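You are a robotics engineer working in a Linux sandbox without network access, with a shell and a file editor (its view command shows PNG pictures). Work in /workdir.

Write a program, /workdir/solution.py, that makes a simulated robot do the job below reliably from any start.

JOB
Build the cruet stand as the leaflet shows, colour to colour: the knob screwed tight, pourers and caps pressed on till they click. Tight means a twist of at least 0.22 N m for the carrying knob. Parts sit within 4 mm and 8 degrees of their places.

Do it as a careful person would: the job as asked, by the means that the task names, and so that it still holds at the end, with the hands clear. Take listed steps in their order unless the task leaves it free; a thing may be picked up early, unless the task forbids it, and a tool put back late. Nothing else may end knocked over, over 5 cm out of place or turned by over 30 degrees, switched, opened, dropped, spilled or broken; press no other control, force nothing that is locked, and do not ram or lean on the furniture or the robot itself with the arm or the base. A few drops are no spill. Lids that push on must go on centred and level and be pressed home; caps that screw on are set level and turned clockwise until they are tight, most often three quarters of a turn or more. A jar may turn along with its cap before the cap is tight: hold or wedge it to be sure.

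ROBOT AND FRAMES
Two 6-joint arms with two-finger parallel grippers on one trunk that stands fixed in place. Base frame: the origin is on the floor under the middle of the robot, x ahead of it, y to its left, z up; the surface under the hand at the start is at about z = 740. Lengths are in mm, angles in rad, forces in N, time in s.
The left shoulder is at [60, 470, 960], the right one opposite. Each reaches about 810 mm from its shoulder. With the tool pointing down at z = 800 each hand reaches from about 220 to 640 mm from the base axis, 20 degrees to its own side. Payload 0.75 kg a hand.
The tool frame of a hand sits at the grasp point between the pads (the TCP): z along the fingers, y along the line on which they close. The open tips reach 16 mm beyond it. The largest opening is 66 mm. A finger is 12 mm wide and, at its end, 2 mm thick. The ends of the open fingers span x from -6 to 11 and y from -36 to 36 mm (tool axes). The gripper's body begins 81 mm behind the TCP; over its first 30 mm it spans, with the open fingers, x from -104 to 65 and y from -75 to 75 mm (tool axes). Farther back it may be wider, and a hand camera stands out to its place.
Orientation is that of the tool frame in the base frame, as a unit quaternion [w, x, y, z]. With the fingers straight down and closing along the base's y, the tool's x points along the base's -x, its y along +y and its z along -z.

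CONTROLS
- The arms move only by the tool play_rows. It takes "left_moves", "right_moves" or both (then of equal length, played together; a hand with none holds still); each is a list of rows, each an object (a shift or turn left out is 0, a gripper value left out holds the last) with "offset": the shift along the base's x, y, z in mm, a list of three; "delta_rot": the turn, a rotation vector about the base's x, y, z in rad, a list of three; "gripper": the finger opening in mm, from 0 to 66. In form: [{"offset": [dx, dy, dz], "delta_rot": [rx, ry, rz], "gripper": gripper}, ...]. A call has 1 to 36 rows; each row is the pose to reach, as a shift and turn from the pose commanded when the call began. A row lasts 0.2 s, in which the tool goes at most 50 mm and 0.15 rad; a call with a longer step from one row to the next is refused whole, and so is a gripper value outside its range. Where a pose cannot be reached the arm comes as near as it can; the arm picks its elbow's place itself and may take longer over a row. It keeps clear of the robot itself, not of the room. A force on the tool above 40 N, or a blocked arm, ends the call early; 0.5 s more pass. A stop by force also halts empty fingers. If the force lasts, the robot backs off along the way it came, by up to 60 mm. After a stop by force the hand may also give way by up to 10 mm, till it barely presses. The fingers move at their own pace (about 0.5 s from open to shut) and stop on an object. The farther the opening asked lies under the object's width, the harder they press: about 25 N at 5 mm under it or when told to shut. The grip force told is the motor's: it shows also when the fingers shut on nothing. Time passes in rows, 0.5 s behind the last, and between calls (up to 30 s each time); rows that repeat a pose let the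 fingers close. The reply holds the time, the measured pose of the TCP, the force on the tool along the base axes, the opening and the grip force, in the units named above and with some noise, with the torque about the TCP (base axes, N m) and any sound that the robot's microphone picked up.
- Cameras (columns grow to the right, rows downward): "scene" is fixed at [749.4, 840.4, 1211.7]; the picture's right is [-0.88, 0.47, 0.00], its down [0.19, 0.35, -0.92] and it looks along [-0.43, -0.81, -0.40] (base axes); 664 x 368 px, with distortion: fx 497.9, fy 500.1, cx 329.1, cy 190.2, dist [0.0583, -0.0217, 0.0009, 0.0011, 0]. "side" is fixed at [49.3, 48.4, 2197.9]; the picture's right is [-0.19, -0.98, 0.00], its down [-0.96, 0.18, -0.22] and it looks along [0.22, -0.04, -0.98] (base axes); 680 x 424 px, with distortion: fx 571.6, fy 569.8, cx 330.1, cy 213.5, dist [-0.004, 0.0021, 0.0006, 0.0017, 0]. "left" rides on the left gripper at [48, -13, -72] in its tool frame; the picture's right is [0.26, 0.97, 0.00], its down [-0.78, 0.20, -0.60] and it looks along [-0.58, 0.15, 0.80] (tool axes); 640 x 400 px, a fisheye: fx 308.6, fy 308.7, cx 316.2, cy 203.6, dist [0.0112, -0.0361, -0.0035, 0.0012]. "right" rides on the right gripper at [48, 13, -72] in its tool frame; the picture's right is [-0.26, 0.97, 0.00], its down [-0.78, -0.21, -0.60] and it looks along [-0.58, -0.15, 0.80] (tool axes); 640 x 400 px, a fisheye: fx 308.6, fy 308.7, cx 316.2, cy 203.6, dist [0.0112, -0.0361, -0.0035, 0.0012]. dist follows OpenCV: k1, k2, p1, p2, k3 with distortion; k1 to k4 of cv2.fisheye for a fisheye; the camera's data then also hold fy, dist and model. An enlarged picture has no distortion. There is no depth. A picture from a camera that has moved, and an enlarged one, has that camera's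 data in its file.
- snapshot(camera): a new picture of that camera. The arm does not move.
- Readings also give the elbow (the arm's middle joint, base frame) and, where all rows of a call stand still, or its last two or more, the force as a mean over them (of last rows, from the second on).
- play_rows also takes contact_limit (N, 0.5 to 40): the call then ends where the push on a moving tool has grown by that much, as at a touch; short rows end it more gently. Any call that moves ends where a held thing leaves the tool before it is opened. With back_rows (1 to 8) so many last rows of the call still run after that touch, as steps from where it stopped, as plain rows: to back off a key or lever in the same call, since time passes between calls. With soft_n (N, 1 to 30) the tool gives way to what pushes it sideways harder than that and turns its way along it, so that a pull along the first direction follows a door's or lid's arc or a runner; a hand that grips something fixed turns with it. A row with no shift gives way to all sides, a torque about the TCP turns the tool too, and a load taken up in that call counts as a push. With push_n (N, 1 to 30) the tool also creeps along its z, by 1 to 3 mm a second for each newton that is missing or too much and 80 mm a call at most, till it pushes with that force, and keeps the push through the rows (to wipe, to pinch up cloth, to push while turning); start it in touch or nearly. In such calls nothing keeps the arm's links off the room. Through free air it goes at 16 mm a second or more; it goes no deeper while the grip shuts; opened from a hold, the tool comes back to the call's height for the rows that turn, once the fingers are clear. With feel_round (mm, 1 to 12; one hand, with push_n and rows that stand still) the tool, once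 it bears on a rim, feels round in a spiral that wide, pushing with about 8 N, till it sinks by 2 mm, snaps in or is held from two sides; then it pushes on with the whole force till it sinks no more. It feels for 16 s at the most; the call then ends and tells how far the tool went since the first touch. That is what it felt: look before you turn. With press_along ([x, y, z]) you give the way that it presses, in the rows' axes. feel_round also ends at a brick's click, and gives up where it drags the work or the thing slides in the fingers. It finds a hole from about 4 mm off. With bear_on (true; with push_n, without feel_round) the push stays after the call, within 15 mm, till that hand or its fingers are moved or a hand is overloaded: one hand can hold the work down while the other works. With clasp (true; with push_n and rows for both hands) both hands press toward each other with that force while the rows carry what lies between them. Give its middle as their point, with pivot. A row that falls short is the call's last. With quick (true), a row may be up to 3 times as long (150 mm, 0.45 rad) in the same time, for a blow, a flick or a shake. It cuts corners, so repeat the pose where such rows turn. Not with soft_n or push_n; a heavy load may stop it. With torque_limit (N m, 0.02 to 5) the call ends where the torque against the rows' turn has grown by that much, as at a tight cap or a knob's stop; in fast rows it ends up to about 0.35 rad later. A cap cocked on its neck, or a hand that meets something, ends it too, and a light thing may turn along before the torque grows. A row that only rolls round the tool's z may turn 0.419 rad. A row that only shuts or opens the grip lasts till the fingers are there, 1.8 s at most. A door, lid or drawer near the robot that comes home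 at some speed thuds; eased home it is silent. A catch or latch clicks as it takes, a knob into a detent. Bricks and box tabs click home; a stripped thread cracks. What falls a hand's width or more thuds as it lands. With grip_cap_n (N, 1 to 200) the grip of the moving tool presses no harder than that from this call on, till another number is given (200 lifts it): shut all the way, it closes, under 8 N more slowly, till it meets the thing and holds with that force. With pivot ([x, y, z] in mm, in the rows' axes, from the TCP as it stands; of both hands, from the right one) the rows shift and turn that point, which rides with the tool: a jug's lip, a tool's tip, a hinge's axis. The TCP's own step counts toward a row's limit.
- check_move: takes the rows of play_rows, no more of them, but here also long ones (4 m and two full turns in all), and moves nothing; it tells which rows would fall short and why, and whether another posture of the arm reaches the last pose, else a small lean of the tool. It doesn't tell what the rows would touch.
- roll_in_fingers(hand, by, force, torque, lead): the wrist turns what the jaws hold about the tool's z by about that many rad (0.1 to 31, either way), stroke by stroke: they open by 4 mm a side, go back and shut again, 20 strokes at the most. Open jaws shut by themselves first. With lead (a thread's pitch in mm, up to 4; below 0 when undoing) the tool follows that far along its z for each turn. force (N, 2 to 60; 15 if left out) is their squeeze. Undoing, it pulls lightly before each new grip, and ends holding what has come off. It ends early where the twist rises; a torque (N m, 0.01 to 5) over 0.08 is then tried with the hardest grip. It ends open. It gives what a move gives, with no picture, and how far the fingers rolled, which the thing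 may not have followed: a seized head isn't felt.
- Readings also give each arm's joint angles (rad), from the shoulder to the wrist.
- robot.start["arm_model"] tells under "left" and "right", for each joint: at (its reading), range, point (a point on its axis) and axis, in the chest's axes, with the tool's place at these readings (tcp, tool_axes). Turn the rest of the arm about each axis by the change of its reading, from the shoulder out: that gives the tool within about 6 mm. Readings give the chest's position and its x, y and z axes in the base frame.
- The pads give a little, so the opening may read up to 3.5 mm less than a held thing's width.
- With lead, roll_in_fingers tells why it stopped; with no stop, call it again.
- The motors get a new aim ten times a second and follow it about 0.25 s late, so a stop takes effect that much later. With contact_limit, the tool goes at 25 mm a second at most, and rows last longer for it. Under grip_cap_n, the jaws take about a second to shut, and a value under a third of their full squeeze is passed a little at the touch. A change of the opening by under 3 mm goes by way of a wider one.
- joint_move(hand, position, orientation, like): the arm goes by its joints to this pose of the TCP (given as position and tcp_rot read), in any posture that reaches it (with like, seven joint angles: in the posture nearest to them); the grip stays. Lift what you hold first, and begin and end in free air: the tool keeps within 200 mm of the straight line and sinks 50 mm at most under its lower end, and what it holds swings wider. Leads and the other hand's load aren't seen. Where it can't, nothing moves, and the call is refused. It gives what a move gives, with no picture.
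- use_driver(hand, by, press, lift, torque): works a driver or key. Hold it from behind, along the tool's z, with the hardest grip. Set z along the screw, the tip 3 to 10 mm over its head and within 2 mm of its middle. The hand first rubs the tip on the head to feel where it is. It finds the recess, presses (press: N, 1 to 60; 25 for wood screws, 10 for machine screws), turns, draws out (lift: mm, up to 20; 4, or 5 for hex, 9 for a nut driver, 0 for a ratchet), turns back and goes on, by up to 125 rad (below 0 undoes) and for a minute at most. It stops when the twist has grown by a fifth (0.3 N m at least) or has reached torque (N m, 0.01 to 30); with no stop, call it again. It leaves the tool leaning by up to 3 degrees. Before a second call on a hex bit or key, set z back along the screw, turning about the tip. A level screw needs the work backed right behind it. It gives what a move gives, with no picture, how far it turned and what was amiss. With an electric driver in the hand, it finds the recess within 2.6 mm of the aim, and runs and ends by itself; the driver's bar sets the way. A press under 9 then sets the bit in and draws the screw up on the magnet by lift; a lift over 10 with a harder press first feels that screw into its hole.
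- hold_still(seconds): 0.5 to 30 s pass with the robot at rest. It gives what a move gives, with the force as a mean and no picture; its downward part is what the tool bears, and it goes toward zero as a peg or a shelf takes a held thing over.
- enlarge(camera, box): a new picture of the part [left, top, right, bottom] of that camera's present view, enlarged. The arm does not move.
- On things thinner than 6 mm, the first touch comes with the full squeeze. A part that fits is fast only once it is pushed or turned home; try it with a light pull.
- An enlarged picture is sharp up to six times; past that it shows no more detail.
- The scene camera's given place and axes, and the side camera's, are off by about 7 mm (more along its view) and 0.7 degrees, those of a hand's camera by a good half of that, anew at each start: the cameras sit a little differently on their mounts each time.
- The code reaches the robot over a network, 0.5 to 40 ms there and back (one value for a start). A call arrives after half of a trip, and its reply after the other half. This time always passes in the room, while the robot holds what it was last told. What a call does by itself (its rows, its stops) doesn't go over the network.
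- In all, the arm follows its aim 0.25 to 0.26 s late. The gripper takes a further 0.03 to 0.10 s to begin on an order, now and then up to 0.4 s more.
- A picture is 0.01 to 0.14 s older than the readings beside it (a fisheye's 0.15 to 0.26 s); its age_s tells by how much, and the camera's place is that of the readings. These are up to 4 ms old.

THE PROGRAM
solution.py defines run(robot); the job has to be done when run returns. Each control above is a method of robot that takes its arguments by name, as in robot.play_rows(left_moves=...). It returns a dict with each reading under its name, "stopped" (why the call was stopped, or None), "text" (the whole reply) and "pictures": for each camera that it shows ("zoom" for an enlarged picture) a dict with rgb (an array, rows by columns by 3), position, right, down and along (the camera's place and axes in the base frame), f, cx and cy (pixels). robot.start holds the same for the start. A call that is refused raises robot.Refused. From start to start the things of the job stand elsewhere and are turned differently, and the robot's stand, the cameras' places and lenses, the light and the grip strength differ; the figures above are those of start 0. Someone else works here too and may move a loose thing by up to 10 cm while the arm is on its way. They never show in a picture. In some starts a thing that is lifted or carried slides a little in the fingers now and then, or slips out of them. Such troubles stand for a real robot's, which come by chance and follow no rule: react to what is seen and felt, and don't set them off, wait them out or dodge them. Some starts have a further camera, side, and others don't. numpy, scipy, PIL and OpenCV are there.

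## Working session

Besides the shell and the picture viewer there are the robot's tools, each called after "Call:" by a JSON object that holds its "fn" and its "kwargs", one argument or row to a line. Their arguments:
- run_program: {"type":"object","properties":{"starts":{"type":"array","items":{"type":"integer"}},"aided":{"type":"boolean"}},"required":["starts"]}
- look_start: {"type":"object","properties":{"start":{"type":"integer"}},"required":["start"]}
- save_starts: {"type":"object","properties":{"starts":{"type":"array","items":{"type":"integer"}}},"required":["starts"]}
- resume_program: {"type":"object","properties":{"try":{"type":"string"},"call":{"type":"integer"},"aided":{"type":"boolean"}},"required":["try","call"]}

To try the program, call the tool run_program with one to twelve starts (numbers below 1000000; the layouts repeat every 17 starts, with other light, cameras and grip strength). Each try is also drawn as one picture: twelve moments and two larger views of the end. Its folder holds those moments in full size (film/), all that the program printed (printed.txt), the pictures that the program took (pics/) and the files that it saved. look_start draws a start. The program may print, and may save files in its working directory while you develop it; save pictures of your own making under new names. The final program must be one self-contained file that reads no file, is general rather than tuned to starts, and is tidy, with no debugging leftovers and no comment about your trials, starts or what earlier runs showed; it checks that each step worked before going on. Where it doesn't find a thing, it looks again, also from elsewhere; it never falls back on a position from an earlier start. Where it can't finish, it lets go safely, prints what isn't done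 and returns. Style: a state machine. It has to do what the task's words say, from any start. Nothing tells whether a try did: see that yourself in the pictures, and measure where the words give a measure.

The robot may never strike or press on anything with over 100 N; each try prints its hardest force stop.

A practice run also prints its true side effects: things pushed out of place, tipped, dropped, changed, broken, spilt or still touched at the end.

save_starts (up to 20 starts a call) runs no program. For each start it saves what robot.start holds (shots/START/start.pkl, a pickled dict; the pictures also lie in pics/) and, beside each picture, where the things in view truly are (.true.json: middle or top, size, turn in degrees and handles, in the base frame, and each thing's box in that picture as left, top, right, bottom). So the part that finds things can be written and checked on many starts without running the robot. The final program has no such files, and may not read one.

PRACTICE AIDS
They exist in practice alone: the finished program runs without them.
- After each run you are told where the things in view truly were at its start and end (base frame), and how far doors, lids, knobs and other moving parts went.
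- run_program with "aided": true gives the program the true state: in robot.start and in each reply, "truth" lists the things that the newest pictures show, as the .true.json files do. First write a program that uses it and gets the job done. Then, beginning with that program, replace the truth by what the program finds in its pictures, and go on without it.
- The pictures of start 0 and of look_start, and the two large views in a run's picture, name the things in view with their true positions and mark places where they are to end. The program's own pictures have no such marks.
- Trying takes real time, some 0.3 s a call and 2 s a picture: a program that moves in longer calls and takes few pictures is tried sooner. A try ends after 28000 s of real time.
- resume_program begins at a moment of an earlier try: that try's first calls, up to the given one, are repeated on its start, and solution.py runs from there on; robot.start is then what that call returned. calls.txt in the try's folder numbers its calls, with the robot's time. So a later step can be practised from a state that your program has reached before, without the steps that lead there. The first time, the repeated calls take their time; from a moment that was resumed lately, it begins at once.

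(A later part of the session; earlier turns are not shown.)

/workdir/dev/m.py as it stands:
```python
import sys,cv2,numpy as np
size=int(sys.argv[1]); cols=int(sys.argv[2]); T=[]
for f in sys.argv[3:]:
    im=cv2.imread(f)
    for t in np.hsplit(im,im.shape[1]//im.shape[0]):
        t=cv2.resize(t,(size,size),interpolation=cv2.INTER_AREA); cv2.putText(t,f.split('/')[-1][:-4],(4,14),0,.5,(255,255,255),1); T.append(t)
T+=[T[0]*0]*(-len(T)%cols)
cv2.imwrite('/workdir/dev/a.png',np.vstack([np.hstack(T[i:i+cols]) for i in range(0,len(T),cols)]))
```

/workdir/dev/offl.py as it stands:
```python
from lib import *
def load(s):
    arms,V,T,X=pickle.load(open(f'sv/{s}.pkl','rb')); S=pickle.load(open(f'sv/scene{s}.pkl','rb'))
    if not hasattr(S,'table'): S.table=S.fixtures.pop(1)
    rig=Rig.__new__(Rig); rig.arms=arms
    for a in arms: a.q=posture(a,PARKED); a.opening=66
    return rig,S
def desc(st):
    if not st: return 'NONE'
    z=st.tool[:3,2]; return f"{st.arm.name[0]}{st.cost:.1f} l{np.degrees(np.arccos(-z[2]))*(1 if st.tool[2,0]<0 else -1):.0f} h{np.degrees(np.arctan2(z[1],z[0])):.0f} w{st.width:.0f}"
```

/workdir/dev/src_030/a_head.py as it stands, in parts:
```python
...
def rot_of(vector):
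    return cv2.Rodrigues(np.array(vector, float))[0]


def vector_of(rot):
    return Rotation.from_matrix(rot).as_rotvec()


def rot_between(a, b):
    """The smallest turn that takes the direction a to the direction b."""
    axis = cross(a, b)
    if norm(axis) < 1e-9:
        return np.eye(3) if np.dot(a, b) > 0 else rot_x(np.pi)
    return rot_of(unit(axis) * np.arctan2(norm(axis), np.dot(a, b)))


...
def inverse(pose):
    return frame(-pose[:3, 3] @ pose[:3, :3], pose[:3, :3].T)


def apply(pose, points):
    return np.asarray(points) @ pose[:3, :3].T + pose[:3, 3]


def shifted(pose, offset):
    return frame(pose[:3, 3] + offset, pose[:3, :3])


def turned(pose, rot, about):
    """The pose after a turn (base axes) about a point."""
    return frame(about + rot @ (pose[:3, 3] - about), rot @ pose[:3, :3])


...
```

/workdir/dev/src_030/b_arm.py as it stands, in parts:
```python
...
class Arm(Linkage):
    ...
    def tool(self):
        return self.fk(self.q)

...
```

```bash
cd /workdir && L=runs/031_start304/look; python dev/m.py 400 4 $L/0258_measure.jpg $L/0266_measure.jpg $L/0274_measure.jpg $L/0286_look.jpg $L/0377_look.jpg; sed -n '/ 250 /,/ 258 /p' runs/031_start304/log.txt | cut -c1-200 | head; cat src/d_rig.py
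```

```text
 250  327.3 closed 47.4 33.1 48
 251  329.3 == CARRY green cruet real 556
 251  329.3 place l0.7 l20 h-45 w48
 251  329.3 watch r-0.8 l54 h80 w0
 254  331.9 stand | stand m0.70 d[-0.1  0.7  0.4] t0.2 
 255  336.3 == ALIGN green cruet real 567
 258  337.3 measure | green cruet m0.24/0.26/0.20 d[ -2.4  -2.5 -34.4] t9.4 | stand m0.56/0.42/0.73 d[-0.2 -1.  -0. ] t0.2 | link [-0.1  0.1 -1.1]
# --------------------------------------------------------------------------- the robot

ROWS_PER_CALL = 36
# Paces: the tool's shift, the tool's turn and any joint's turn in one row.
FASTEST, BRISK, GENTLE = (47.0, 0.14, 0.25), (44.0, 0.132, 0.22), (12.0, 0.1, 0.15)
MOST_LAG = 0.4  # of a joint behind its aim
STEERING_GAIN = 0.7
WIDE_BOX = [120, 0, 510, 290]
WEIGHTS = {"cruet": 1.6}  # N


class Setback(Exception):
    """Something did not go as planned."""


class Blocked(Setback):
    """There is no room for a move; nothing has moved."""


class Awry(Setback):
    """The part is held in a way that won't do."""


class Stopped(Setback):
    """A move has ended early."""


class Resisted(Stopped):
    """A turn has met the twist that it was to stop at."""


def ease(length):
    """Shares of a way that is so many full rows long, with a soft start and end."""
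    middles = np.arange(int(min(length + 3, 2 + 2 * length))) + 0.5
    speeds = np.minimum(2, np.minimum(middles, middles[::-1]))
    return speeds.cumsum() / speeds.sum()


def pose_change(before, after):
    return after[:3, 3] - before[:3, 3], vector_of(after[:3, :3] @ before[:3, :3].T)


def rows_between(linkage, before, after, pace):
    """How many rows the step between two postures takes at this pace."""
    shift, turn = pose_change(linkage.fk(before), linkage.fk(after))
    return max(np.divide([norm(shift), norm(turn), abs(after - before).max()], pace))


def push(down=0.0, twist=0.0):
    """The wrench of a downward force in N and a counter-clockwise twist in N m."""
    return np.array([0, 0, -down, 0, 0, 1000 * twist])


class Rig:
    """The robot's calls, put in terms of joint aims and base-frame points."""

    def __init__(self, robot):
        self.robot = robot
        self.arms = [Arm(name, robot.start) for name in ("left", "right")]
        self.heard = []
        self.still = True

    def other(self, arm):
        return self.arms[arm is self.arms[0]]

    def call(self, control, **arguments):
        try:
            reply = getattr(self.robot, control)(**arguments)
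        except self.robot.Refused as refusal:
            raise Blocked(f"a move was refused: {refusal}") from refusal
        for arm in self.arms:
            arm.read(reply)
            if arm.held:
                arm.held.pose = arm.tool @ arm.grip
        self.heard += re.findall("snap|pop|crack", str(reply.get("heard", "")))
        self.still = control == "hold_still"
        self.reply = reply  # DEV
        return reply

    def clicked(self):
        return self.heard[-1:] == ["snap"]

    def send(self, aims, grip=None, **options):
        """Play one call of rows; aims gives a list of joint aims for each arm that is to move."""
        for arm, own in aims.items():
            changes = [pose_change(arm.told.fk(arm.aim), arm.told.fk(aim)) for aim in own]
            moves = [{"offset": shift.tolist(), "delta_rot": turn.tolist()} for shift, turn in changes]
            if grip is not None:
                moves[0]["gripper"] = float(min(grip, OPEN))
            options[arm.name + "_moves"] = moves
        reply = self.call("play_rows", **options)
        for arm, own in aims.items():
            arm.aim = own[-1]
            DEV.motion(arm, len(own))  # DEV
        lag = max(abs(arm.q - arm.aim).max() for arm in aims)
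        if reply["stopped"] or "now the measured one" in reply["text"] or lag > MOST_LAG:
            self.renew_aims()
            raise (Resisted if "torque grew" in reply["text"] else Stopped)(reply["stopped"] or "an arm fell short")
        self.check_holds()

    def check_holds(self):
        for arm in self.arms:
            if arm.slipped:
                raise Setback(f"the {arm.held} has slipped")

    def play(self, arm, aims, grip=None, **options):
        """Play a row for each joint aim, or several where the step to it is long."""
        rows = [arm.aim]
        for aim in aims:
            steps = np.array([rows[-1], aim])
            while max(rows_between(arm.told, *pair, FASTEST) for pair in zip(steps, steps[1:])) > 1:
                steps = np.linspace(rows[-1], aim, len(steps) + 1)
            rows += list(steps[1:])
        for batch in np.array_split(rows[1:], 1 + (len(rows) - 2) // ROWS_PER_CALL):
            self.send({arm: batch}, grip, **options)

    def renew_aims(self):
        """After a stop the arms' aims are unknown; tell both to stay where they are, within their ranges."""
        for arm in self.arms:
            arm.aim, arm.way = arm.q, np.zeros(6)
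            with suppress(Blocked):
                self.swing(arm, arm.q.clip(JOINT_LOW - SLACK, JOINT_HIGH + SLACK))

    def swing(self, arm, q):
        """Go by the joints, through free air; this also sets the aim afresh."""
        aim = q - arm.sag(q)
        pose = arm.told.fk(aim)
        self.call("joint_move", hand=arm.name, position=pose[:3, 3].tolist(),
                  orientation=np.roll(Rotation.from_matrix(pose[:3, :3]).as_quat(), 1).tolist(),
                  like=np.insert(aim * arm.signs, 2, 0.0).tolist())
        arm.aim, arm.way = aim, np.zeros(6)

    def glide(self, arm, legs, pace=BRISK, wrench=None, **options):
        """Follow lists of joint angles, making up for sag and friction."""
        if wrench is None:
            wrench = push(-WEIGHTS.get(arm.held and arm.held.kind, 0.0))
        aims, last = [], arm.q
        for leg in legs:
            path = np.array([last, *leg])
            rows = np.cumsum([0] + [rows_between(arm, *pair, pace) + 1e-6 for pair in zip(path, path[1:])])
            for share in ease(rows[-1]) if rows[-1] > 0.02 else []:
                q = np.array([np.interp(share * rows[-1], rows, joint) for joint in path.T])
                aims.append(arm.aim_for(last, q) + arm.strain(q, wrench))
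                last = q
        DEV.asked = last, wrench, None  # DEV
        self.play(arm, aims or [arm.aim], **options)

    def twist(self, strokes):
        """The arms go through their strokes together. Returns the upright twist that they then feel at their pads."""
        aims = {arm: [arm.aim_for(*pair) for pair in zip([arm.q, *stroke], [*stroke, stroke[-1]])]
                for arm, stroke in strokes.items()}
        self.send(aims)
        DEV.log("twist", *[(k, self.reply[k]) for k in self.reply if "moment" in k or "force" in k or "opening" in k])  # DEV
        return sum(arm.moment[2] + cross(arm.force, arm.tool[:3, :3] @ PAD)[2] / 1000 for arm in strokes)

    def slide(self, arm, tool, pace=GENTLE, **options):
        """Take the tool along a straight line."""
        begin = arm.tool
        shift, turn = pose_change(begin, tool)
        leg = [arm.ik(frame(begin[:3, 3] + share * shift, rot_of(share * turn) @ begin[:3, :3]), lenient=True)
               for share in np.linspace(0, 1, 2 + int(norm(shift) / 5))[1:]]
        if any(q is None for q in leg):
            raise Setback(f"the {arm.name} arm cannot reach that far")
        self.glide(arm, [leg], pace, **options)

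    def steer(self, arm, point, shift):
        """Shift a point of the tool a little; the wrist, which has least friction, corrects sideways."""
        jacobian = arm.jacobian(arm.q, point)
        fine = np.r_[shift[:2] / max(1, norm(shift[:2]) / 3), 0, 0, 0, 0]
        weighted = jacobian * np.array([1, 1, 0.15, 20, 20, 5])[:, None]
        reluctance = np.diag(np.repeat([500.0, 5.0], 3) ** 2)
        step = STEERING_GAIN * np.linalg.solve(weighted.T @ weighted + reluctance, weighted.T @ fine)
        rest = np.r_[shift[:2] - fine[:2], min(shift[2] - jacobian[2] @ step, -0.3), 0, 0, 0]
        step += np.linalg.solve(jacobian, rest)
        DEV.asked = arm.q + step, shift, point  # DEV
        self.play(arm, [arm.aim + step + arm.take_up_play(step)] * 2)

    def relax(self, arm):
        """Stay in place without pressing."""
        arm.way = np.zeros(6)
        self.play(arm, [arm.q - arm.sag(arm.q)] * 2)

    def set_fingers(self, opening, *arms):
        self.send({arm: [arm.aim] * 2 for arm in arms}, opening)

    def picture(self, arm, box):
        if not self.still:
            self.call("hold_still", seconds=0.5)
            self.check_holds()
        reply = self.robot.enlarge(camera=arm.name, box=[float(v) for v in box])
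        view, other = View(arm, reply["pictures"]["zoom"]), self.other(arm)
        view.other_hand = [Body(finger_blocks(round(other.opening)) + palm_blocks(other.side), other.tool)]
        return view

    def close_up(self, arm, centre, radius):
        """An enlarged picture of a ball in the base frame."""
        local = apply(inverse(arm.tool @ arm.mount), centre)
        rim = local + ring(radius, 0, 16) @ rot_between(UP, unit(local)).T
        pixels = fisheye_pixels(arm.lens, rim)
        size = np.array(arm.lens["rgb"].shape[1::-1])
        low = np.clip(pixels.min(0), 0, size - 40)
        return self.picture(arm, np.r_[low, np.clip(pixels.max(0), low + 40, size)])


# Poses of the left hand (x, y, z, heading, lean, roll); the right hand takes their mirror images.
PARKED = (300, 420, 1030, 0, 0, 0)
SURVEY = [(470, 380, 1040, 0.1, 0.1, -0.2), (460, 170, 1000, 1.2, 0.6, 0.4),
          (520, 260, 1000, 1.3, 0.8, -0.2), (300, 50, 1020, 0.7, 0.6, 0.0),
          (230, 230, 1050, 0.8, 0.5, 0.8), (250, -20, 1040, -0.9, 0.6, -0.4),
          (500, -10, 1050, -1.1, 0.7, 0.9), (520, 120, 1070, -1.4, 0.6, 0.9),
          (590, 390, 1010, -0.9, 0.0, 1.2), (560, 380, 1010, -1.7, 0.0, 0.2),
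          (550, 380, 1060, -1.6, -0.3, 0.0), (360, 390, 1010, -1.9, -0.3, -0.2),
          (360, 390, 1040, -0.6, 0.4, 0.3), (370, 400, 1000, -1.8, 0.1, -1.0)]


def posture(arm, row):
    x, y, z, heading, lean, roll = np.multiply(row, [1, arm.side] * 3)
    return arm.told.ik(frame([x, y, z], tool_rot(heading, lean) @ rot_z(roll))) - arm.offsets
```

View /workdir/dev/a.png

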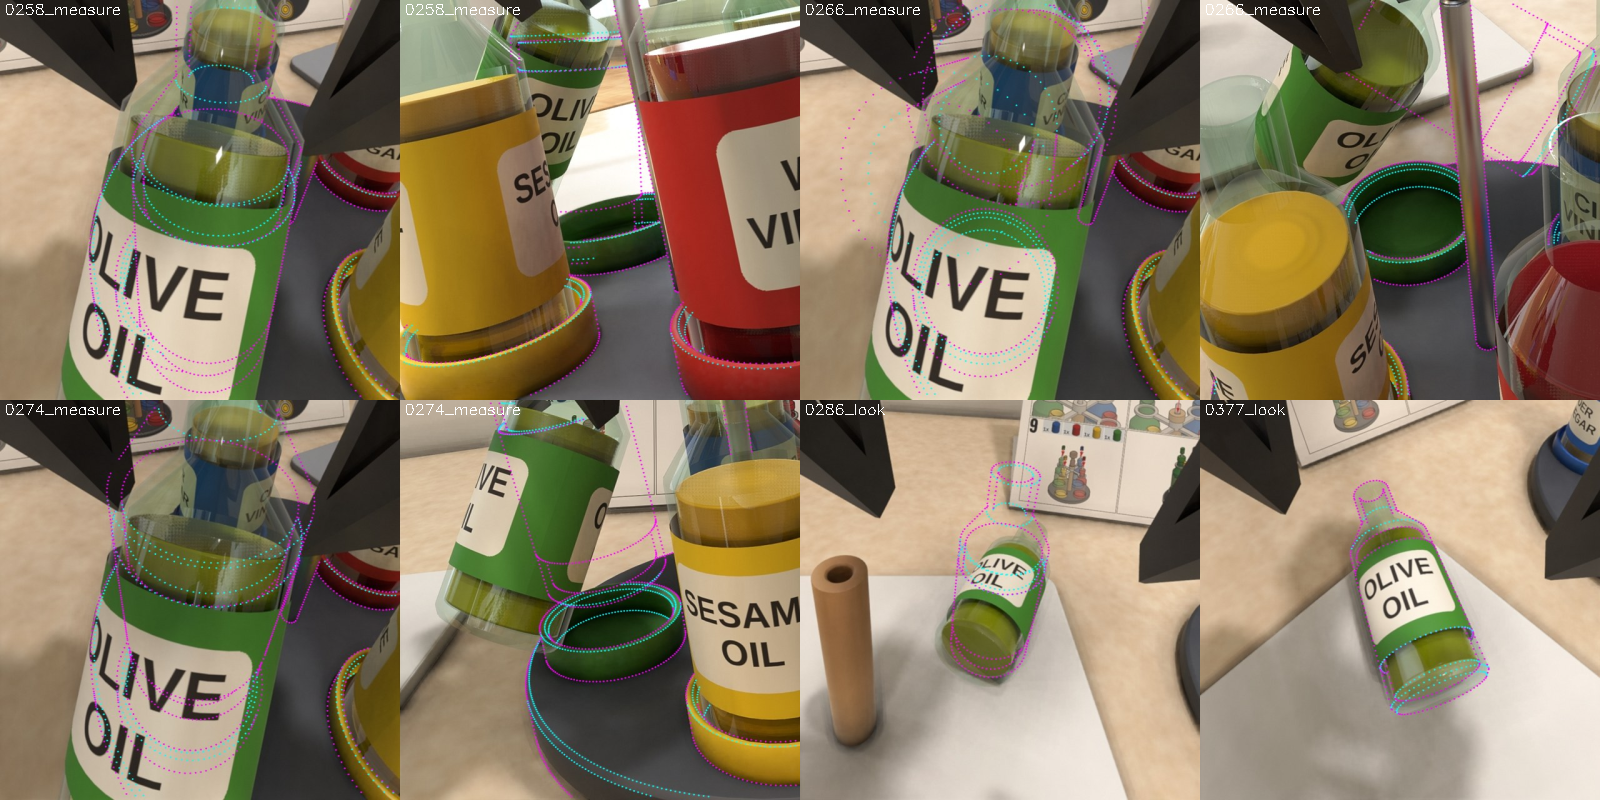

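```bash
cd /workdir && cat src/c_zfit.py && sed -n 1,218p src/e_find.py
```

```text
# --------------------------------------------------------------------------- fitting shapes

SEARCH = 12  # samples on either side of an edge


def visible_edges(body, view, spacing, screens):
    """The body's edge points that show in a view: place, way across, weight and piece."""
    rot = body.pose[:3, :3]
    found = [piece.edges((view.eye - body.foot) @ rot, spacing) for piece in body.pieces]
    piece = np.repeat(np.arange(len(found)), [len(rows[0]) for rows in found])
    points, tangents, ways, weights = map(np.concatenate, zip(*found))
    points = apply(body.pose, points)
    pixels, depth = view.project(points)
    keep = (depth > 20) & (abs(pixels - len(view.rgb) / 2) < len(view.rgb) / 2 - 5).all(1)
    for screen in screens:
        if screen.may_hide(body, view.eye):
            keep[keep] = ~screen.hides(points[keep], view.eye)
    across = cross(points[keep] - view.eye, tangents[keep] @ rot.T)
    across *= np.where(dot(across, ways[keep] @ rot.T) < 0, -1, 1)[:, None]
    return points[keep], unit(across @ view.pose[:3, :2]), weights[keep], piece[keep]


class EdgeSearch:
    """The edges found in a picture on short lines across a body's expected edges."""

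    def __init__(self, body, view, reach, screens):
        self.body, self.view = body, view
        per_mm = view.f / max(norm(body.middle - view.eye), 60)
        self.step = max(reach * per_mm / SEARCH, 0.5 * view.blur)
        spacing = max(4 * self.step / per_mm, body.radius / 25)
        points, self.across, self.weight, piece = visible_edges(body, view, spacing, screens)
        self.local = apply(inverse(body.pose), points)
        self.pixels = view.project(points)[0]
        if not len(points):
            return
        lines = self.pixels[:, None] + self.across[:, None] * (
            np.arange(-SEARCH - 3, SEARCH + 4)[:, None] * self.step)
        along = self.across[:, None, ::-1] * [1.5 * self.step, -1.5 * self.step]
        rgb = sum(view.sample(lines + k * along, self.step) for k in (-1, 0, 1)) / 3
        slope = norm((rgb[:, 3:-1] - rgb[:, 1:-3]) / np.sqrt(rgb[:, 2:-2].mean(2, keepdims=True) + 40))
        before, here, after = slope[:, :-2], slope[:, 1:-1], slope[:, 2:]
        bend = np.maximum(2 * here - before - after, 1e-6)
        self.offsets = np.arange(-SEARCH, SEARCH + 1) + ((after - before) / bend / 2).clip(-1, 1)
        self.strength = ((here > before) & (here >= after)) * here**2 / (here**2 + 0.6**2)
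        self.strength *= np.sqrt(here / (here.max(1, keepdims=True) + 1e-6))
        facing = unit(view.eye - body.middle) @ body.axis
        for k, solid in enumerate(body.pieces):
            own = piece == k
            if solid.colour in TINTS and own.any():
                like = likeness(rgb[own] * view.arm.gain, solid.colour)[0]
                inside, outside = like[:, :-6], like[:, 6:]
                beyond_end = abs(self.local[own, 2] - (solid.high if facing > 0 else solid.low)[2]) > 3
                pale = np.where(beyond_end & (abs(facing) > 0.88), 0.85, 0.1)[:, None]  # a grazed side loses its colour
                self.strength[own] *= pale + (1 - pale) * np.where(
                    self.weight[own, None] < 1, np.maximum(inside, outside), inside * (1 - 0.5 * outside))
            self.weight[own] *= solid.weight

    def match(self, shift, width):
        """For a camera shifted so: each line's miss in steps, its support, and its derivatives."""
        points = apply(self.body.pose, self.local)
        pixels, depth = self.view.project(points - shift)
        miss = self.offsets - (dot(pixels - self.pixels, self.across) / self.step)[:, None]
        share = self.strength * np.exp(-0.5 * (miss / width) ** 2)
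        total = share.sum(1)
        slant = dot(self.view.centre - pixels, self.across)
        by_shift = np.column_stack([self.across * self.view.f, slant]) @ self.view.pose[:3, :3].T
        by_shift /= (depth * self.step)[:, None]
        self.support = self.weight * total / (total + 0.1)
        self.quality = self.weight * np.minimum(1, 2 * total)
        return (share * miss).sum(1) / (total + 1e-9), by_shift, points


def fit(spreads, views, screens=(), reach=4.0, looseness=0.5):
    """Move bodies onto their edges in the views.

    spreads gives, for each body, how far its shift and turn may be off (base axes); each camera
    may be off by looseness. Sets the bodies' matches and returns the cameras' shifts.
    """
    bodies = list(spreads)
    prior = np.r_[np.concatenate(list(spreads.values())), np.full(3 * len(views), looseness)] ** -2.0
    moved = np.zeros(len(prior))
    shifts = moved[6 * len(bodies):].reshape(-1, 3)
    for span in [r for r in (reach, reach / 2, reach / 4) if r > 2] + [1.5]:
        searches = [EdgeSearch(body, view, span, [*bodies, *screens, *view.hands])
                    for body in bodies for view in views]
        searches = [search for search in searches if len(search.local)]
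        for width in (6, 4.5, 3, 3, 2, 2) if span > 2 else (3, 2, 1.5, 1.5, 1.5, 1.5):
            normal, pull = np.diag(prior), -prior * moved
            for search in searches:
                b, v = bodies.index(search.body), views.index(search.view)
                miss, by_shift, points = search.match(shifts[v], width)
                rows = np.hstack([by_shift, cross(points - search.body.middle, by_shift), -by_shift])
                index = np.append(6 * b + np.arange(6), 6 * len(bodies) + 3 * v + np.arange(3))
                weighted = rows.T * search.support / width**2
                normal[index[:, None], index] += weighted @ rows
                pull[index] += weighted @ miss
            step = np.linalg.solve(normal, pull)
            moved += step
            for body, own in zip(bodies, step[:6 * len(bodies)].reshape(-1, 6)):
                body.pose = shifted(turned(body.pose, rot_of(own[3:]), body.middle), own[:3])
    for body in bodies:
        found, expected = np.zeros((2, len(views)))
        for search in searches:
            if search.body is body:
                v = views.index(search.view)
                found[v], expected[v] = search.quality.sum(), search.weight.sum()
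        body.match, body.view_matches = found.sum() / (expected.sum() + 5), found / (expected + 5)
    fit.dbg = searches, np.linalg.inv(normal)  # DEV
    return shifts


def improve(part, poses, adjust, enough=1.0, margin=0.01):
    """Let adjust() fit the part from each of these poses too, and keep what matches best."""
    best = part.match, part.view_matches, part.pose
    for part.pose in poses:
        if best[0] < enough:
            adjust()
            if part.match > best[0] + margin:
                best = part.match, part.view_matches, part.pose
    part.match, part.view_matches, part.pose = best


# --------------------------------------------------------------------------- finding things

# The tilts, in degrees, at which a part can come to rest.
RESTING_TILTS = {"stand": [0], "cruet": [0, 90], "column": [0, 90], "knob": [0, 83, 180],
                 "pourer": [0, 55, 70, 90, 110], "collar": [0, 28, 90], "washer": [0], "cap": [0, 90]}
SURE = 0.6  # a match that needs no second thought
LOOSE, UPRIGHT = np.array([8, 8, 5, 0.2, 0.2, 0.2]), np.array([3, 3, 1, 0.002, 0.002, 0.05])


class Evidence:
    """What a set of wide views tells about the space over the table, on a grid."""

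    CORNER = np.array([150.0, -740.0, TABLE_Z + 2])
    EXTENT = np.array([720, 1440, 100])
    CELL, FINE = 4.0, 2.0

    def __init__(self, views):
        self.views = views

    def flatten(self, view, image, z, cell):
        """The picture thrown onto a level plane; rows run along x, columns along y."""
        scale = len(image) / len(view.rgb)
        lens = np.r_[np.c_[np.eye(2) * view.f, view.centre] * scale, [UP]]
        plane = np.c_[[0, cell, 0], [cell, 0, 0], np.r_[self.CORNER[:2], z] - view.eye]
        return cv2.warpPerspective(image, lens @ view.pose[:3, :3].T @ plane,
                                   (self.EXTENT[1::-1] / cell).astype(int),
                                   flags=cv2.INTER_LINEAR | cv2.WARP_INVERSE_MAP)

    def table_colour(self):
        rgb = np.vstack([self.flatten(v, v.rgb * v.clear_mask[..., None], TABLE_Z, 10)[17:50, 20:125]
                         for v in self.views]).reshape(-1, 3).astype(float)
        rgb = rgb[rgb[:, 0] > 70]
        warmth = rgb[:, 0] / (rgb[:, 2] + 1)
        low, high = np.percentile(warmth, [55, 92])
        return np.median(rgb[(warmth > low) & (warmth < high)], 0)

    @cached_property
    def votes(self):
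        """For each colour and cell, the share of the views that see that colour there."""
        shape = (self.EXTENT / self.CELL).astype(int)
        total = np.zeros((shape[2], 3, *shape[:2], 3), np.float32)
        for view in self.views:
            rgb = view.pyramid[1] * view.arm.gain.astype(np.float32)
            layers = np.dstack(likeness(rgb, *TINTS) + [np.ones_like(rgb[..., 0])])
            layers = (layers * 255).astype(np.uint8) * view.clear_mask[::2, ::2, None]
            for k, image in enumerate(np.dsplit(layers, 3)):
                image = image.copy()
                for level, z in zip(total, self.CORNER[2] + self.CELL * np.arange(shape[2])):
                    cv2.accumulate(self.flatten(view, image, z, self.CELL), level[k])
        total = total.transpose(1, 4, 2, 3, 0).reshape(9, *shape)
        return dict(zip(TINTS, total[:-1] / (total[-1] + 100)))

    def strokes(self, z):
        """The edges that the views agree on at a height; a complex number holds twice their angle."""
        total, count = 0, 1
        for view in self.views:
            grey = np.log(view.rgb.mean(2, dtype=np.float32) + 15)
            flat = self.flatten(view, grey, z, self.FINE)
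            seen = cv2.erode(self.flatten(view, view.clear_mask, z, self.FINE), np.ones((5, 5)))
            slope = (cv2.Sobel(flat, -1, 0, 1) + 1j * cv2.Sobel(flat, -1, 1, 0)) ** 2
            total, count = total + seen * slope / (abs(slope) + 0.1), count + seen
        return total / count

    def flat_places(self, part, z, yaws):
        """For each fine cell, the best match of the part's outline from above, and its yaw."""
        points, tangents = [np.vstack(rows) for rows in list(zip(
            *[piece.edges(1e5 * UP, self.FINE) for piece in part.pieces if piece.weight == 1]))[:2]]
        spectrum, scores = fft.fft2(self.strokes(z)), []
        for yaw in yaws:
            stencil = np.zeros_like(spectrum)
            cells = np.round(-points @ rot_z(yaw).T / self.FINE).astype(int)
            np.add.at(stencil, (cells[:, 0], cells[:, 1]),
                      -((tangents[:, 0] - 1j * tangents[:, 1]) * np.exp(-1j * yaw)) ** 2)
            scores.append(fft.ifft2(spectrum * fft.fft2(stencil)).real / len(points))
        return np.max(scores, 0), yaws[np.argmax(scores, 0)]

    def flat_poses(self, part, foot_z, top, yaws, count, apart):
        scores, best_yaw = self.flat_places(part, foot_z + top, yaws)
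        for _ in range(count):
            cell = np.unravel_index(scores.argmax(), scores.shape)
            yield scores[cell], frame(np.r_[self.CORNER[:2] + np.multiply(cell, self.FINE), foot_z],
                                      rot_z(best_yaw[cell]))
            cv2.circle(scores, (int(cell[1]), int(cell[0])), int(apart / self.FINE), -1, -1)

    def table_edges(self):
        """The x of the table's near edge and the y of its right edge."""
        strokes = self.strokes(TABLE_Z).real
        near = ndimage.maximum_filter1d(strokes[15:100, 100:620], 5, 0).sum(1).argmax() + 15
        right = ndimage.maximum_filter1d(-strokes[80:, :115], 3, 1).sum(0).argmax()
        return self.CORNER[:2] + np.array([near, right]) * self.FINE

    def vote(self, colour, points):
        cells = ((points - self.CORNER) / self.CELL + 0.5).astype(np.int32)
        volume = self.votes[colour]
        return volume.take(np.ravel_multi_index(np.moveaxis(cells, -1, 0), volume.shape, "clip"))

    def colour_score(self, part, rot, feet):
        """How well the part's colours fill it, and no more than it, with its foot at these places."""
        inside, outside = [], []
        for colour, core, halo in colour_probes(part.kind, part.colour):
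            inside.append(self.vote(colour, feet[:, None] + core @ rot.T).mean(1))
            outside.append(self.vote(colour, feet[:, None] + halo @ rot.T).mean(1))
        return np.prod(inside, 0) ** (1 / len(inside)) - 0.7 * np.mean(outside, 0)

    def coloured_poses(self, part, ground, count):
        """The likeliest resting poses of a part; ground(places) is the height that bears it."""
        colour, core, _ = colour_probes(part.kind, part.colour)[-1]
        width = max(1, round(np.ptp(core[:, 0]) / self.CELL / 2))
        near, around = [ndimage.uniform_filter(self.votes[colour], (w, w, 1)) for w in (width, 3 * width + 4)]
        peaks = (near - around).max(2)
        spots = self.CORNER + self.CELL * np.c_[np.argwhere(np.isfinite(peaks)), np.zeros(peaks.size)]
        spots = spots[np.argsort(-peaks.ravel())[:4000]]
        spots[:, 2] = ground(spots)
        spots = spots[np.isfinite(spots[:, 2])][:400]
        found = []
        for tilt in np.radians(RESTING_TILTS[part.kind]):
            turns = 48 if part.kind == "stand" else 16 if 0 < tilt < 3 else 1
            for rot in [rot_z(k * 2 * np.pi / turns) @ rot_y(tilt) for k in range(turns)]:
                feet = spots - np.r_[(rot @ core.mean(0))[:2], (part.skin @ rot[2]).min()]
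                scores = self.colour_score(part, rot, feet) + 0.04 * (tilt == 0)
                found += [(scores[k], frame(feet[k], rot), spots[k]) for k in np.argsort(-scores)[:120]]
        found.sort(key=lambda entry: -entry[0])
        chosen = []
        for score, pose, spot in found:
            if all(norm(at - spot) > 11 or other[:3, 2] @ pose[:3, 2] < 0.8 for _, other, at in chosen):
                chosen.append((score, pose, spot))
            if len(chosen) == count or score < found[0][0] - 0.25:
                break
        return [entry[:2] for entry in chosen]

    def explain(self, part):
        """Take a found part's colours out of the votes."""
        reach = np.array([-1, 1])[:, None] * (part.radius + 10)
        low, high = np.clip((part.middle + reach - self.CORNER) / self.CELL, 0, self.EXTENT / self.CELL)
        cells = np.mgrid[tuple(map(slice, low.astype(int), high.astype(int)))].reshape(3, -1)
        local = apply(inverse(part.pose), self.CORNER + cells.T * self.CELL)
        for piece in part.pieces:
            distance = piece.distance(local)
            for colour, volume in self.votes.items():
                volume[tuple(cells[:, distance < (5 if colour == piece.colour else 0)])] = 0


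@lru_cache(maxsize=None)
def colour_probes(kind, colour):
    """For each coloured piece of a part: its colour, points in it and points round the part."""
    part, probes = Part(kind, colour), []
    rng = np.random.default_rng(0)
    for piece in part.pieces:
        if piece.colour in TINTS:
            points = rng.uniform(piece.low - 10, piece.high + 10, (30000, 3))
            if kind == "cruet":  # the middle of its band is a white label
                points = points[abs(points[:, 2] - 44) > 18]
            clear = np.min([other.distance(points) for other in part.pieces], 0)
            probes.append((piece.colour, points[piece.distance(points) < 0.1][:60],
                           points[(clear > 5) & (clear < 10)][:60]))
    return probes


def best_views(views, part, screens, count):
    """The views that show the part best, from different sides."""
    probes = apply(part.pose, part.skin[:: 1 + len(part.skin) // 20])
    worth = []
    for view in views:
        pixels = view.project(probes)[0].astype(np.float32)
        seen = cv2.remap(view.clear_mask, pixels[None], None, cv2.INTER_NEAREST)[0] > 0
        for screen in screens:
            if seen.any() and screen.may_hide(part, view.eye):
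                seen &= ~screen.hides(probes, view.eye)
        worth.append(seen.mean() ** 2 * view.f / norm(part.middle - view.eye))
    worth, chosen = np.array(worth), []
    sights = unit(np.array([view.eye for view in views]) - part.middle)
    while len(chosen) < count and worth.max() > 0.05:
        chosen.append(views[worth.argmax()])
        worth *= np.minimum(1, norm(sights - sights[worth.argmax()]) / 0.7)
    return chosen


def upright(part):
    return turned(part.pose, rot_between(part.axis, UP), part.middle)


def reversed_pose(part):
    return part.pose @ frame(part.height * UP, rot_x(np.pi))


def settle(part, views, screens, reach):
    """Fit a resting part to the views; one that is nearly upright is taken to be so."""
    fit({part: UPRIGHT * 2 if part.kind in ("stand", "tray") else LOOSE}, views, screens, reach, 0.3)
    if angle_between(part.axis, UP) < 0.9 / part.radius:
        part.pose = upright(part)
        fit({part: UPRIGHT}, views, screens, 0, 0.3)


def look_alikes(part):
    """Poses that leave the part's colour in about the same place: first its own and the reverse."""
    heart = colour_probes(part.kind, part.colour)[0][1][:, 2].mean() * UP
    rots = [np.eye(3), rot_x(np.pi)]
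    if part.match < SURE and part.radius < 45:
        rots += [rot_between(UP, axis) for tilt in (0.8, 1.57, 2.35) for axis in ring(np.sin(tilt), np.cos(tilt), 8)]
    slides = (0, -5, 5) if part.radius < 45 else (0, -4, 4, -8, 8, -12, 12)
    return [part.pose @ frame(heart + slide * UP, rot) @ frame(-heart)
            for k, rot in enumerate(rots) for slide in (slides if k < 2 else (0,))]


def right_way_round(cap, view, screens):
    """The cap's pose or its reverse, by whether its near end is smooth or hollow; None if that end hardly shows."""
    sight = view.eye - cap.middle
    facing = cap.axis @ unit(sight)
    spokes = apply(cap.pose, [ring(radius, cap.height * (facing > 0), 16) for radius in np.linspace(1, 5.2, 15)])
    hidden = [screen.hides(ends - 2 * UP, view.eye) for screen in [*screens, *view.hands] for ends in spokes[[0, -1]]]
    spokes = spokes[:, ~np.any(hidden, 0)]
    if abs(facing) < 0.4 or spokes.shape[1] < 7:
        return cap.pose if cap.axis[2] > 0.9 else None
    shades = np.log(view.sample(view.project(spokes)[0], 0.4 * view.f / norm(sight)) @ view.arm.gain + 36)
    hollow = np.median(np.ptp(shades - np.linspace(shades[0], shades[-1], len(shades)), axis=0)) > 0.1
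    return reversed_pose(cap) if hollow == (facing > 0) else cap.pose
```

```bash
cd /workdir/dev && export OMP_NUM_THREADS=1 OPENBLAS_NUM_THREADS=1 && cat > t_sw.py <<'E'
from offl import *
job=pickle.load(open('../runs/031_start304/ck/255.pkl','rb')); arm=job.arm
for f in ('0258','0266','0274'):
    views,bodies,before,screens,sh=pickle.load(open(f'../runs/031_start304/look/{f}_measure.pkl','rb'))
    part,base=bodies[:2]; a=views[0].arm
    pad=apply(a.tool,PAD); res=[]; t=time.time()
    for rise in (0,-7,-14,-22):
        for ang in np.arange(-0.75,0.76,0.15):
            part.pose=turned(shifted(before[0],rise*UP),rot_of(ang*a.tool[:3,1]),pad); base.pose=before[1]
            fit({part:IN_HAND,base:FIXED},views,screens,7,0.6)
            loc=inverse(a.tool)@part.pose; l0=inverse(a.tool)@before[0]
            res.append((round(part.match,2),rise,round(ang,2),apply(inverse(part.pose),pad).round(1),vector_of(rot_between(l0[:3,2],loc[:3,2])).round(2)))
    res.sort(key=lambda r:-r[0]); print(f,apply(inverse(before[0]),pad).round(1),time.time()-t); [print('  ',*r) for r in res[:8]]
E
python t_sw.py; grep -n "cruet" ../src/b_zparts.py; sed -n 1,67p ../src/b_zparts.py | head -40
```

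```text
0258 [-0.2 -0.2 64.3] 3.4503836631774902
   0.57 -22 0.6 [-1.5  3.9 88.5] [ 0.01  0.64 -0.  ]
   0.55 -22 0.75 [-1.3  3.9 88.5] [ 0.01  0.64 -0.  ]
   0.52 -22 0.45 [-1.4  3.9 88.5] [ 0.01  0.64 -0.  ]
   0.31 -14 -0.6 [ 1.7 -0.7 75.7] [ 0.06 -0.63 -0.02]
   0.26 0 -0.6 [ 2.1 -0.2 65.7] [ 0.08 -0.62 -0.03]
   0.26 -7 -0.6 [ 1.7 -0.6 68.8] [ 0.05 -0.62 -0.02]
   0.26 -22 -0.6 [ 1.  -0.4 85.2] [ 0.04 -0.61 -0.02]
   0.23 -7 -0.45 [ 0.8 -1.5 68.8] [ 0.02 -0.37 -0.01]
0266 [-0.2 -0.2 64.3] 3.6012442111968994
   0.6 -22 0.45 [-0.7  3.7 89. ] [ 0.01  0.63 -0.  ]
   0.59 -22 0.6 [-1.1  3.6 89. ] [ 0.01  0.63 -0.  ]
   0.32 -22 0.75 [-1.3  5.4 89.6] [ 0.01  0.75 -0.  ]
   0.3 0 -0.6 [ 2.2 -1.  65.7] [ 0.06 -0.61 -0.02]
   0.29 -7 -0.6 [ 2.  -1.  68.5] [ 0.05 -0.62 -0.02]
   0.27 -14 -0.6 [ 1.7 -1.2 76.1] [ 0.05 -0.62 -0.02]
   0.26 -22 -0.6 [ 1.3 -1.4 87.9] [ 0.04 -0.61 -0.02]
   0.23 0 0.6 [-1.1  3.1 62.1] [ 0.01  0.63 -0.  ]
0274 [-0.2 -0.2 64.3] 4.024582862854004
   0.58 -22 0.45 [-1.3  4.2 89.1] [ 0.01  0.6  -0.  ]
   0.55 -22 0.6 [-1.4  4.1 89.1] [ 0.01  0.6  -0.  ]
   0.3 -22 0.75 [-0.1  0.6 88.6] [-0.    0.64  0.  ]
   0.27 -7 -0.6 [ 1.7 -1.6 68.2] [ 0.05 -0.61 -0.02]
   0.27 -14 -0.6 [ 1.8 -1.6 74.2] [ 0.05 -0.6  -0.02]
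   0.25 0 -0.6 [ 2.  -1.6 65.4] [ 0.06 -0.6  -0.02]
   0.24 -14 0.3 [-0.3 -1.5 82.1] [ 0.05  0.3  -0.02]
   0.23 -7 -0.45 [ 1.7 -2.2 66.3] [ 0.03 -0.51 -0.01]
24:    if kind == "cruet":
# --------------------------------------------------------------------------- the parts

COLOURS = ("green", "yellow", "red", "blue")  # the seats, counter-clockwise from the stand's x
LIQUIDS = {"green": "olive", "yellow": "yellow", "red": "red", "blue": "yellow"}
SEAT_SPOTS = dict(zip(COLOURS, [(60, 0), (0, 60), (-60, 0), (0, -60)]))
DECK_Z, SEAT_Z, NECK_TOP, ROD_TOP = 18.0, 18.3, 143.3, 166.0
TRAY_HEIGHT = 8.0


def tube(inner, outer, foot, top):
    return [(inner, foot), (outer, foot), (outer, top), (inner, top)]


@lru_cache(maxsize=None)
def pieces_of(kind, colour=None):
    """The solids of a part. Its origin is the middle of its foot, its axis z."""
    if kind == "stand":
        deck = [(0, 0), (94.9, 0), (94.9, 16), (93.3, DECK_Z), (0, DECK_Z)]
        rod = [(0, DECK_Z), (3.9, DECK_Z), (3.9, ROD_TOP - 1.2), (2.9, ROD_TOP), (0, ROD_TOP)]
        seat = [(0, DECK_Z), (28.3, DECK_Z), (28.3, 30), (26.3, 30), (25.1, 28.3), (25.1, SEAT_Z),
                (0, SEAT_Z)]
        return [Lathe(deck, "slate"), Lathe(rod, "steel"),
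                *[Lathe(seat, name, spot) for name, spot in SEAT_SPOTS.items()]]
    if kind == "cruet":
        glass = [(0, 0), (22, 0), (23.9, 2), (23.9, 82), (11.9, 102), (11.9, 125), (8.5, 125),
                 (8.5, 102), (0, 102)]
        return [Lathe(glass, "glass", weight=0.7), Lathe(tube(0, 21, 5.4, 69), None, weight=0.05),
                Lathe(tube(23.9, 24.1, 19, 69), colour), Lathe(tube(0, 20.9, 62, 79.4), LIQUIDS[colour])]
    if kind == "guard":
        spoke = Block.box((9, 42), (-4.5, 4.5), (0, 3.2))
        return [Lathe(tube(4.8, 10.4, 0, 16), "steel"),
                *[Lathe(tube(13.6, 18.9, 0, 4), "steel", spot) for spot in SEAT_SPOTS.values()],
                *[Block(spoke.corners @ rot_z(k * np.pi / 2), "steel") for k in range(4)]]
    if kind == "pourer":
        plug = [(0, 0), (6.6, 0), (8.2, 2), (8.2, 16), (13.4, 16), (13.4, 27), (12, 29), (0, 29)]
        spout = [(0, 29), (3.4, 29), (3.4, 54.5), (2.4, 56), (0, 56)]
        return [Lathe(plug, colour), Lathe(spout, "steel")]
    if kind == "knob":
        return [Lathe([(0, 0), (10.9, 0), (10.9, 22), (7.9, 26), (7.9, 40), (16.9, 47.5),
                       (16.9, 64), (12.9, 68), (0, 68)], "walnut")]
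```

```bash
cd /workdir && grep -E " twist " runs/031_start308/log.txt | sed -E "s/\('|',|\)|left_|right_//g" | cut -c1-260; grep -h "twists" runs/03[1]_*/log.txt runs/02[0-9]_*/log.txt | cut -c12-100 | head -50; grep -h -c crack runs/*/log.txt | sort | uniq -c; grep -h "taken a twist" runs/*/printed.txt | awk '{print $8}' | sort | tr '\n' ' '
```

```text
 576  853.8 twist force [-10.6, 11.0, 0.1] moment [-0.03, -0.11, 0.12] opening 49.6 gripper_force 0.0 force [11.2, 4.6, -5.3] moment [0.03, 0.12, 0.14] opening 49.5 gripper_force 0.1
 577  855.5 twist force [12.2, -12.2, -1.2] moment [0.12, 0.11, -0.13] opening 49.6 gripper_force 0.0 force [-11.7, -5.3, 1.5] moment [0.06, -0.14, -0.17] opening 49.5 gripper_force 0.2
 579  858.3 twist force [-12.9, 10.9, -0.7] moment [0.04, -0.21, 0.45] opening 32.7 gripper_force 32.8 force [11.0, 6.2, -4.3] moment [-0.11, 0.19, 0.14] opening 21.0 gripper_force 33.4
 581  862.0 twist force [12.5, -12.0, -2.0] moment [0.15, 0.14, -0.05] opening 49.5 gripper_force 0.0 force [-11.6, -5.6, 3.0] moment [0.06, -0.1, -0.15] opening 49.9 gripper_force 0.0
 583  865.4 twist force [-9.9, 7.6, 0.1] moment [-0.18, 0.04, 0.26] opening 32.9 gripper_force 33.0 force [9.1, 4.1, -2.4] moment [-0.04, 0.17, 0.38] opening 21.7 gripper_force 33.3
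 585  868.7 twist force [11.3, -12.0, -1.4] moment [0.12, 0.12, -0.11] opening 49.5 gripper_force 0.0 force [-11.3, -4.0, 2.0] moment [0.04, -0.15, -0.18] opening 50.5 gripper_force 0.1
 587  871.5 twist force [-13.9, 10.9, -0.3] moment [0.02, -0.22, 0.69] opening 32.8 gripper_force 32.9 force [11.9, 7.0, -4.9] moment [0.02, 0.04, 0.39] opening 21.0 gripper_force 32.8
 twists 0.2 [0.35, 0.34] [0.56]
 twists 0.24 [0.35, 0.34, 0.36] [0.56, 0.6]
 twists 0.34 [0.35, 0.34, 0.36, 0.36] [0.56, 0.6, 0.7]
 twists 0.33 [0.42, 0.47] [0.8]
 twists 0.35 [0.42, 0.47, 0.48] [0.8, 0.83]
 twists 0.3 [0.37, 0.41] [0.71]
 twists 0.33 [0.37, 0.41, 0.31] [0.71, 0.74]
 twists 0.8 [0.37, 0.41, 0.31, 0.39] [0.71, 0.74, 1.22]
 twists 0.37 [0.45]
 twists 0.39 [0.32]
 twists 0.39 [0.32, 0.38]
 twists 0.32 [0.52]
 twists 0.41 [0.37]
 twists 0.32 [0.51]
 twists 0.37 [0.48]
 twists 0.17 [0.62]
 twists 0.42 [0.33]
 twists 0.42 [0.33, 0.15]
 twists 0.42 [0.33, 0.15, 0.17]
 twists 0.42 [0.33, 0.15, 0.17, 0.22]
 twists 0.45 [0.3]
 twists 0.45 [0.3, 0.34]
 twists 0.45 [0.3, 0.34, 0.38]
 twists 0.39 [0.36]
 twists 0.35 [0.6]
 twists 0.33 [0.44]
 twists 0.38 [0.37, 0.31] [0.74]
 twists 0.34 [0.29, 0.36] [0.7]
 twists 0.32 [0.39, 0.36] [0.72]
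 twists 0.32 [0.39, 0.36, 0.4] [0.72, 0.7]
 twists 0.32 [0.39, 0.36, 0.4, 0.4] [0.72, 0.7, 0.69]
 twists 0.41 [0.39, 0.41] [0.82]
 twists 0.39 [0.4, 0.51] [0.9]
 twists 0.28 [0.39, 0.37] [0.67]
 twists 0.28 [0.39, 0.37, 0.33] [0.67, 0.67]
 twists 0.31 [0.39, 0.37, 0.33, 0.42] [0.67, 0.67, 0.72]
 twists 0.63 [0.38, 0.43] [1.06]
 twists 0.05 [0.38, 0.38] [0.43]
 twists 0.05 [0.38, 0.38, 0.39] [0.43, 0.39]
 twists 0.04 [0.38, 0.38, 0.39, 0.4] [0.43, 0.39, 0.44]
 twists 0.58 [0.38, 0.38] [0.96]
 twists 0.24 [0.29, 0.39] [0.63]
 twists 0.49 [0.29, 0.39, 0.29] [0.63, 0.88]
 twists 0.03 [0.39, 0.41] [0.44]
 twists 0.09 [0.39, 0.41, 0.36] [0.44, 0.5]
 twists 0.09 [0.39, 0.41, 0.36, 0.41] [0.44, 0.5, 0.39]
 twists 0.58 [0.37, 0.41] [0.99]
 twists 0.63 [0.43, 0.53] [1.16]
 twists 0.58 [0.44, 0.43] [1.02]
 twists 0.5 [0.36, 0.3] [0.85]
     74 0
0.31 0.32 0.34 0.34 0.34 0.34 0.35 0.35 0.36 0.36 0.37 0.37 0.38 0.38 0.39 0.40 0.40 0.41 0.41 0.41 0.41 0.42 0.42 0.43 0.44 0.44 0.45 0.46 0.46 0.47 0.48 0.49 0.49 0.49 0.50 0.50 0.50 0.58 0.58 0.58 0.63 0.63 0.69 0.80 
```

```bash
cd /workdir/runs/030_start308 && python - <<'E'
import json,glob,numpy as np
fs=sorted(glob.glob('pics/*.json'),key=lambda f:int(f.split('/')[1].split('_')[0]))
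print(json.load(open(fs[-1])).keys())
for f in fs[-62:]:
    d=json.load(open(f)); print(f[5:-10],np.round(d['position']).astype(int).tolist(),np.round(d['along'],1).tolist(),round(d['f']),end=' | ')
E
echo; tail -n 250 calls.txt | awk '{printf "%s%s ", substr($4,1,1), (NR%10==0? "["$1"]":"")}'
```

```text
dict_keys(['position', 'right', 'down', 'along', 'f', 'cx', 'cy', 'age_s'])
969 [266, 122, 1025] [0.6, -0.8, -0.2] 1872 | 976 [351, -81, 1006] [0.5, 0.4, -0.8] 779 | 977 [266, 121, 1025] [0.6, -0.8, -0.2] 1860 | 986 [353, -80, 1029] [0.5, 0.4, -0.8] 934 | 987 [266, 120, 1025] [0.6, -0.8, -0.2] 1853 | 990 [450, -467, 939] [0.7, -0.2, -0.7] 1734 | 995 [449, -373, 899] [0.5, -0.7, -0.5] 1726 | 998 [312, -338, 899] [-0.0, -0.9, -0.4] 1716 | 1001 [271, -479, 858] [0.5, -0.2, -0.8] 1301 | 1009 [260, 16, 981] [0.9, -0.5, 0.0] 510 | 1012 [407, -139, 1039] [0.5, 0.3, -0.8] 822 | 1013 [260, 15, 982] [0.9, -0.5, 0.0] 1908 | 1017 [404, -138, 1021] [0.5, 0.3, -0.8] 784 | 1018 [260, 15, 982] [0.9, -0.5, 0.0] 1878 | 1025 [404, -138, 1005] [0.5, 0.3, -0.8] 761 | 1026 [260, 14, 982] [0.9, -0.5, 0.0] 1851 | 1035 [406, -137, 1032] [0.5, 0.3, -0.8] 941 | 1036 [260, 14, 982] [0.9, -0.5, 0.0] 1846 | 1039 [450, -468, 937] [0.7, -0.2, -0.7] 1726 | 1043 [449, -374, 898] [0.5, -0.7, -0.5] 1718 | 1046 [552, -330, 899] [-0.0, -0.9, -0.5] 1734 | 1051 [421, 353, 1107] [0.6, 0.4, -0.7] 344 | 1054 [422, 96, 1035] [0.4, 0.9, -0.3] 344 | 1057 [518, 174, 1021] [-0.0, 1.0, -0.2] 344 | 1060 [246, -11, 1053] [0.6, 0.7, -0.3] 344 | 1063 [161, 199, 1093] [0.8, 0.4, -0.4] 344 | 1066 [179, 19, 1078] [0.8, -0.4, -0.4] 344 | 1069 [488, 73, 1081] [0.1, -0.9, -0.3] 344 | 1072 [534, 198, 1105] [-0.2, -0.9, -0.4] 344 | 1075 [600, 438, 1086] [-0.2, -0.6, -0.8] 344 | 1078 [561, 429, 1083] [-0.0, -0.6, -0.8] 344 | 1081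 [534, 404, 1147] [0.2, -0.3, -0.9] 344 | 1084 [343, 418, 1094] [0.2, -0.3, -0.9] 344 | 1087 [296, 434, 1087] [0.7, -0.5, -0.5] 344 | 1090 [327, 433, 1070] [0.5, -0.4, -0.8] 344 | 1094 [422, -351, 1104] [0.6, -0.4, -0.7] 344 | 1097 [424, -96, 1030] [0.4, -0.9, -0.3] 344 | 1100 [519, -175, 1017] [-0.0, -1.0, -0.2] 344 | 1103 [247, 12, 1048] [0.6, -0.7, -0.3] 344 | 1106 [162, -197, 1091] [0.8, -0.4, -0.4] 344 | 1109 [180, -17, 1074] [0.8, 0.4, -0.4] 344 | 1112 [488, -72, 1077] [0.1, 0.9, -0.3] 344 | 1115 [532, -197, 1100] [-0.2, 0.9, -0.4] 344 | 1119 [600, -438, 1082] [-0.1, 0.6, -0.8] 344 | 1122 [560, -428, 1078] [-0.0, 0.6, -0.8] 344 | 1125 [534, -404, 1144] [0.2, 0.3, -0.9] 344 | 1128 [342, -417, 1091] [0.2, 0.3, -0.9] 344 | 1131 [296, -432, 1085] [0.7, 0.5, -0.5] 344 | 1134 [328, -432, 1069] [0.5, 0.3, -0.8] 344 | 1138 [424, -572, 899] [0.8, 0.4, -0.5] 1716 | 1141 [563, -512, 868] [-0.1, 0.2, -1.0] 1411 | 1150 [522, 122, 968] [-0.0, -1.0, -0.0] 540 | 1153 [516, -79, 1048] [-0.1, 0.2, -1.0] 878 | 1154 [522, 121, 968] [-0.0, -1.0, -0.0] 1488 | 1159 [515, -79, 1027] [-0.2, 0.2, -1.0] 823 | 1160 [522, 120, 968] [-0.0, -1.0, -0.0] 1477 | 1167 [516, -80, 1011] [-0.1, 0.2, -1.0] 785 | 1168 [522, 120, 968] [-0.0, -1.0, -0.0] 1456 | 1175 [515, -76, 1038] [-0.1, 0.1, -1.0] 1040 | 1176 [522, 120, 968] [-0.0, -1.0, -0.0] 1450 | 1180 [378, 195, 924] [0.3, -1.0, -0.0] 595 | 1181 [363, -153, 1095] [0.5, 0.5, -0.7] 598 | 
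e p p p p p p h e e[879] p h e p p h e p h e[889] p h e p p p p p p h[899] e p h e e p p p h e[909] e p p p p p h e e p[919] p p p p p p h e e p[929] h e p p h e p h e p[939] h e p p p p p p h e[949] p h e e p p h e e p[959] p p p p h e e p p p[969] p p p p h e e p h e[979] p p h e p h e p p h[989] e p h e p h e p h e[999] p h e p h e p h e p[1009] h e p h e p h e p h[1019] e p h e p h e p h e[1029] p p h e p h e p h e[1039] p h e p h e p h e p[1049] h e p h e p h e p h[1059] e p h e p h e p h e[1069] p h e p p h e p h e[1079] p p p p p p p h e p[1089] h e e p p p h e e p[1099] p p p p h e e p p p[1109] p p h e e p p h e e[1119] 
```

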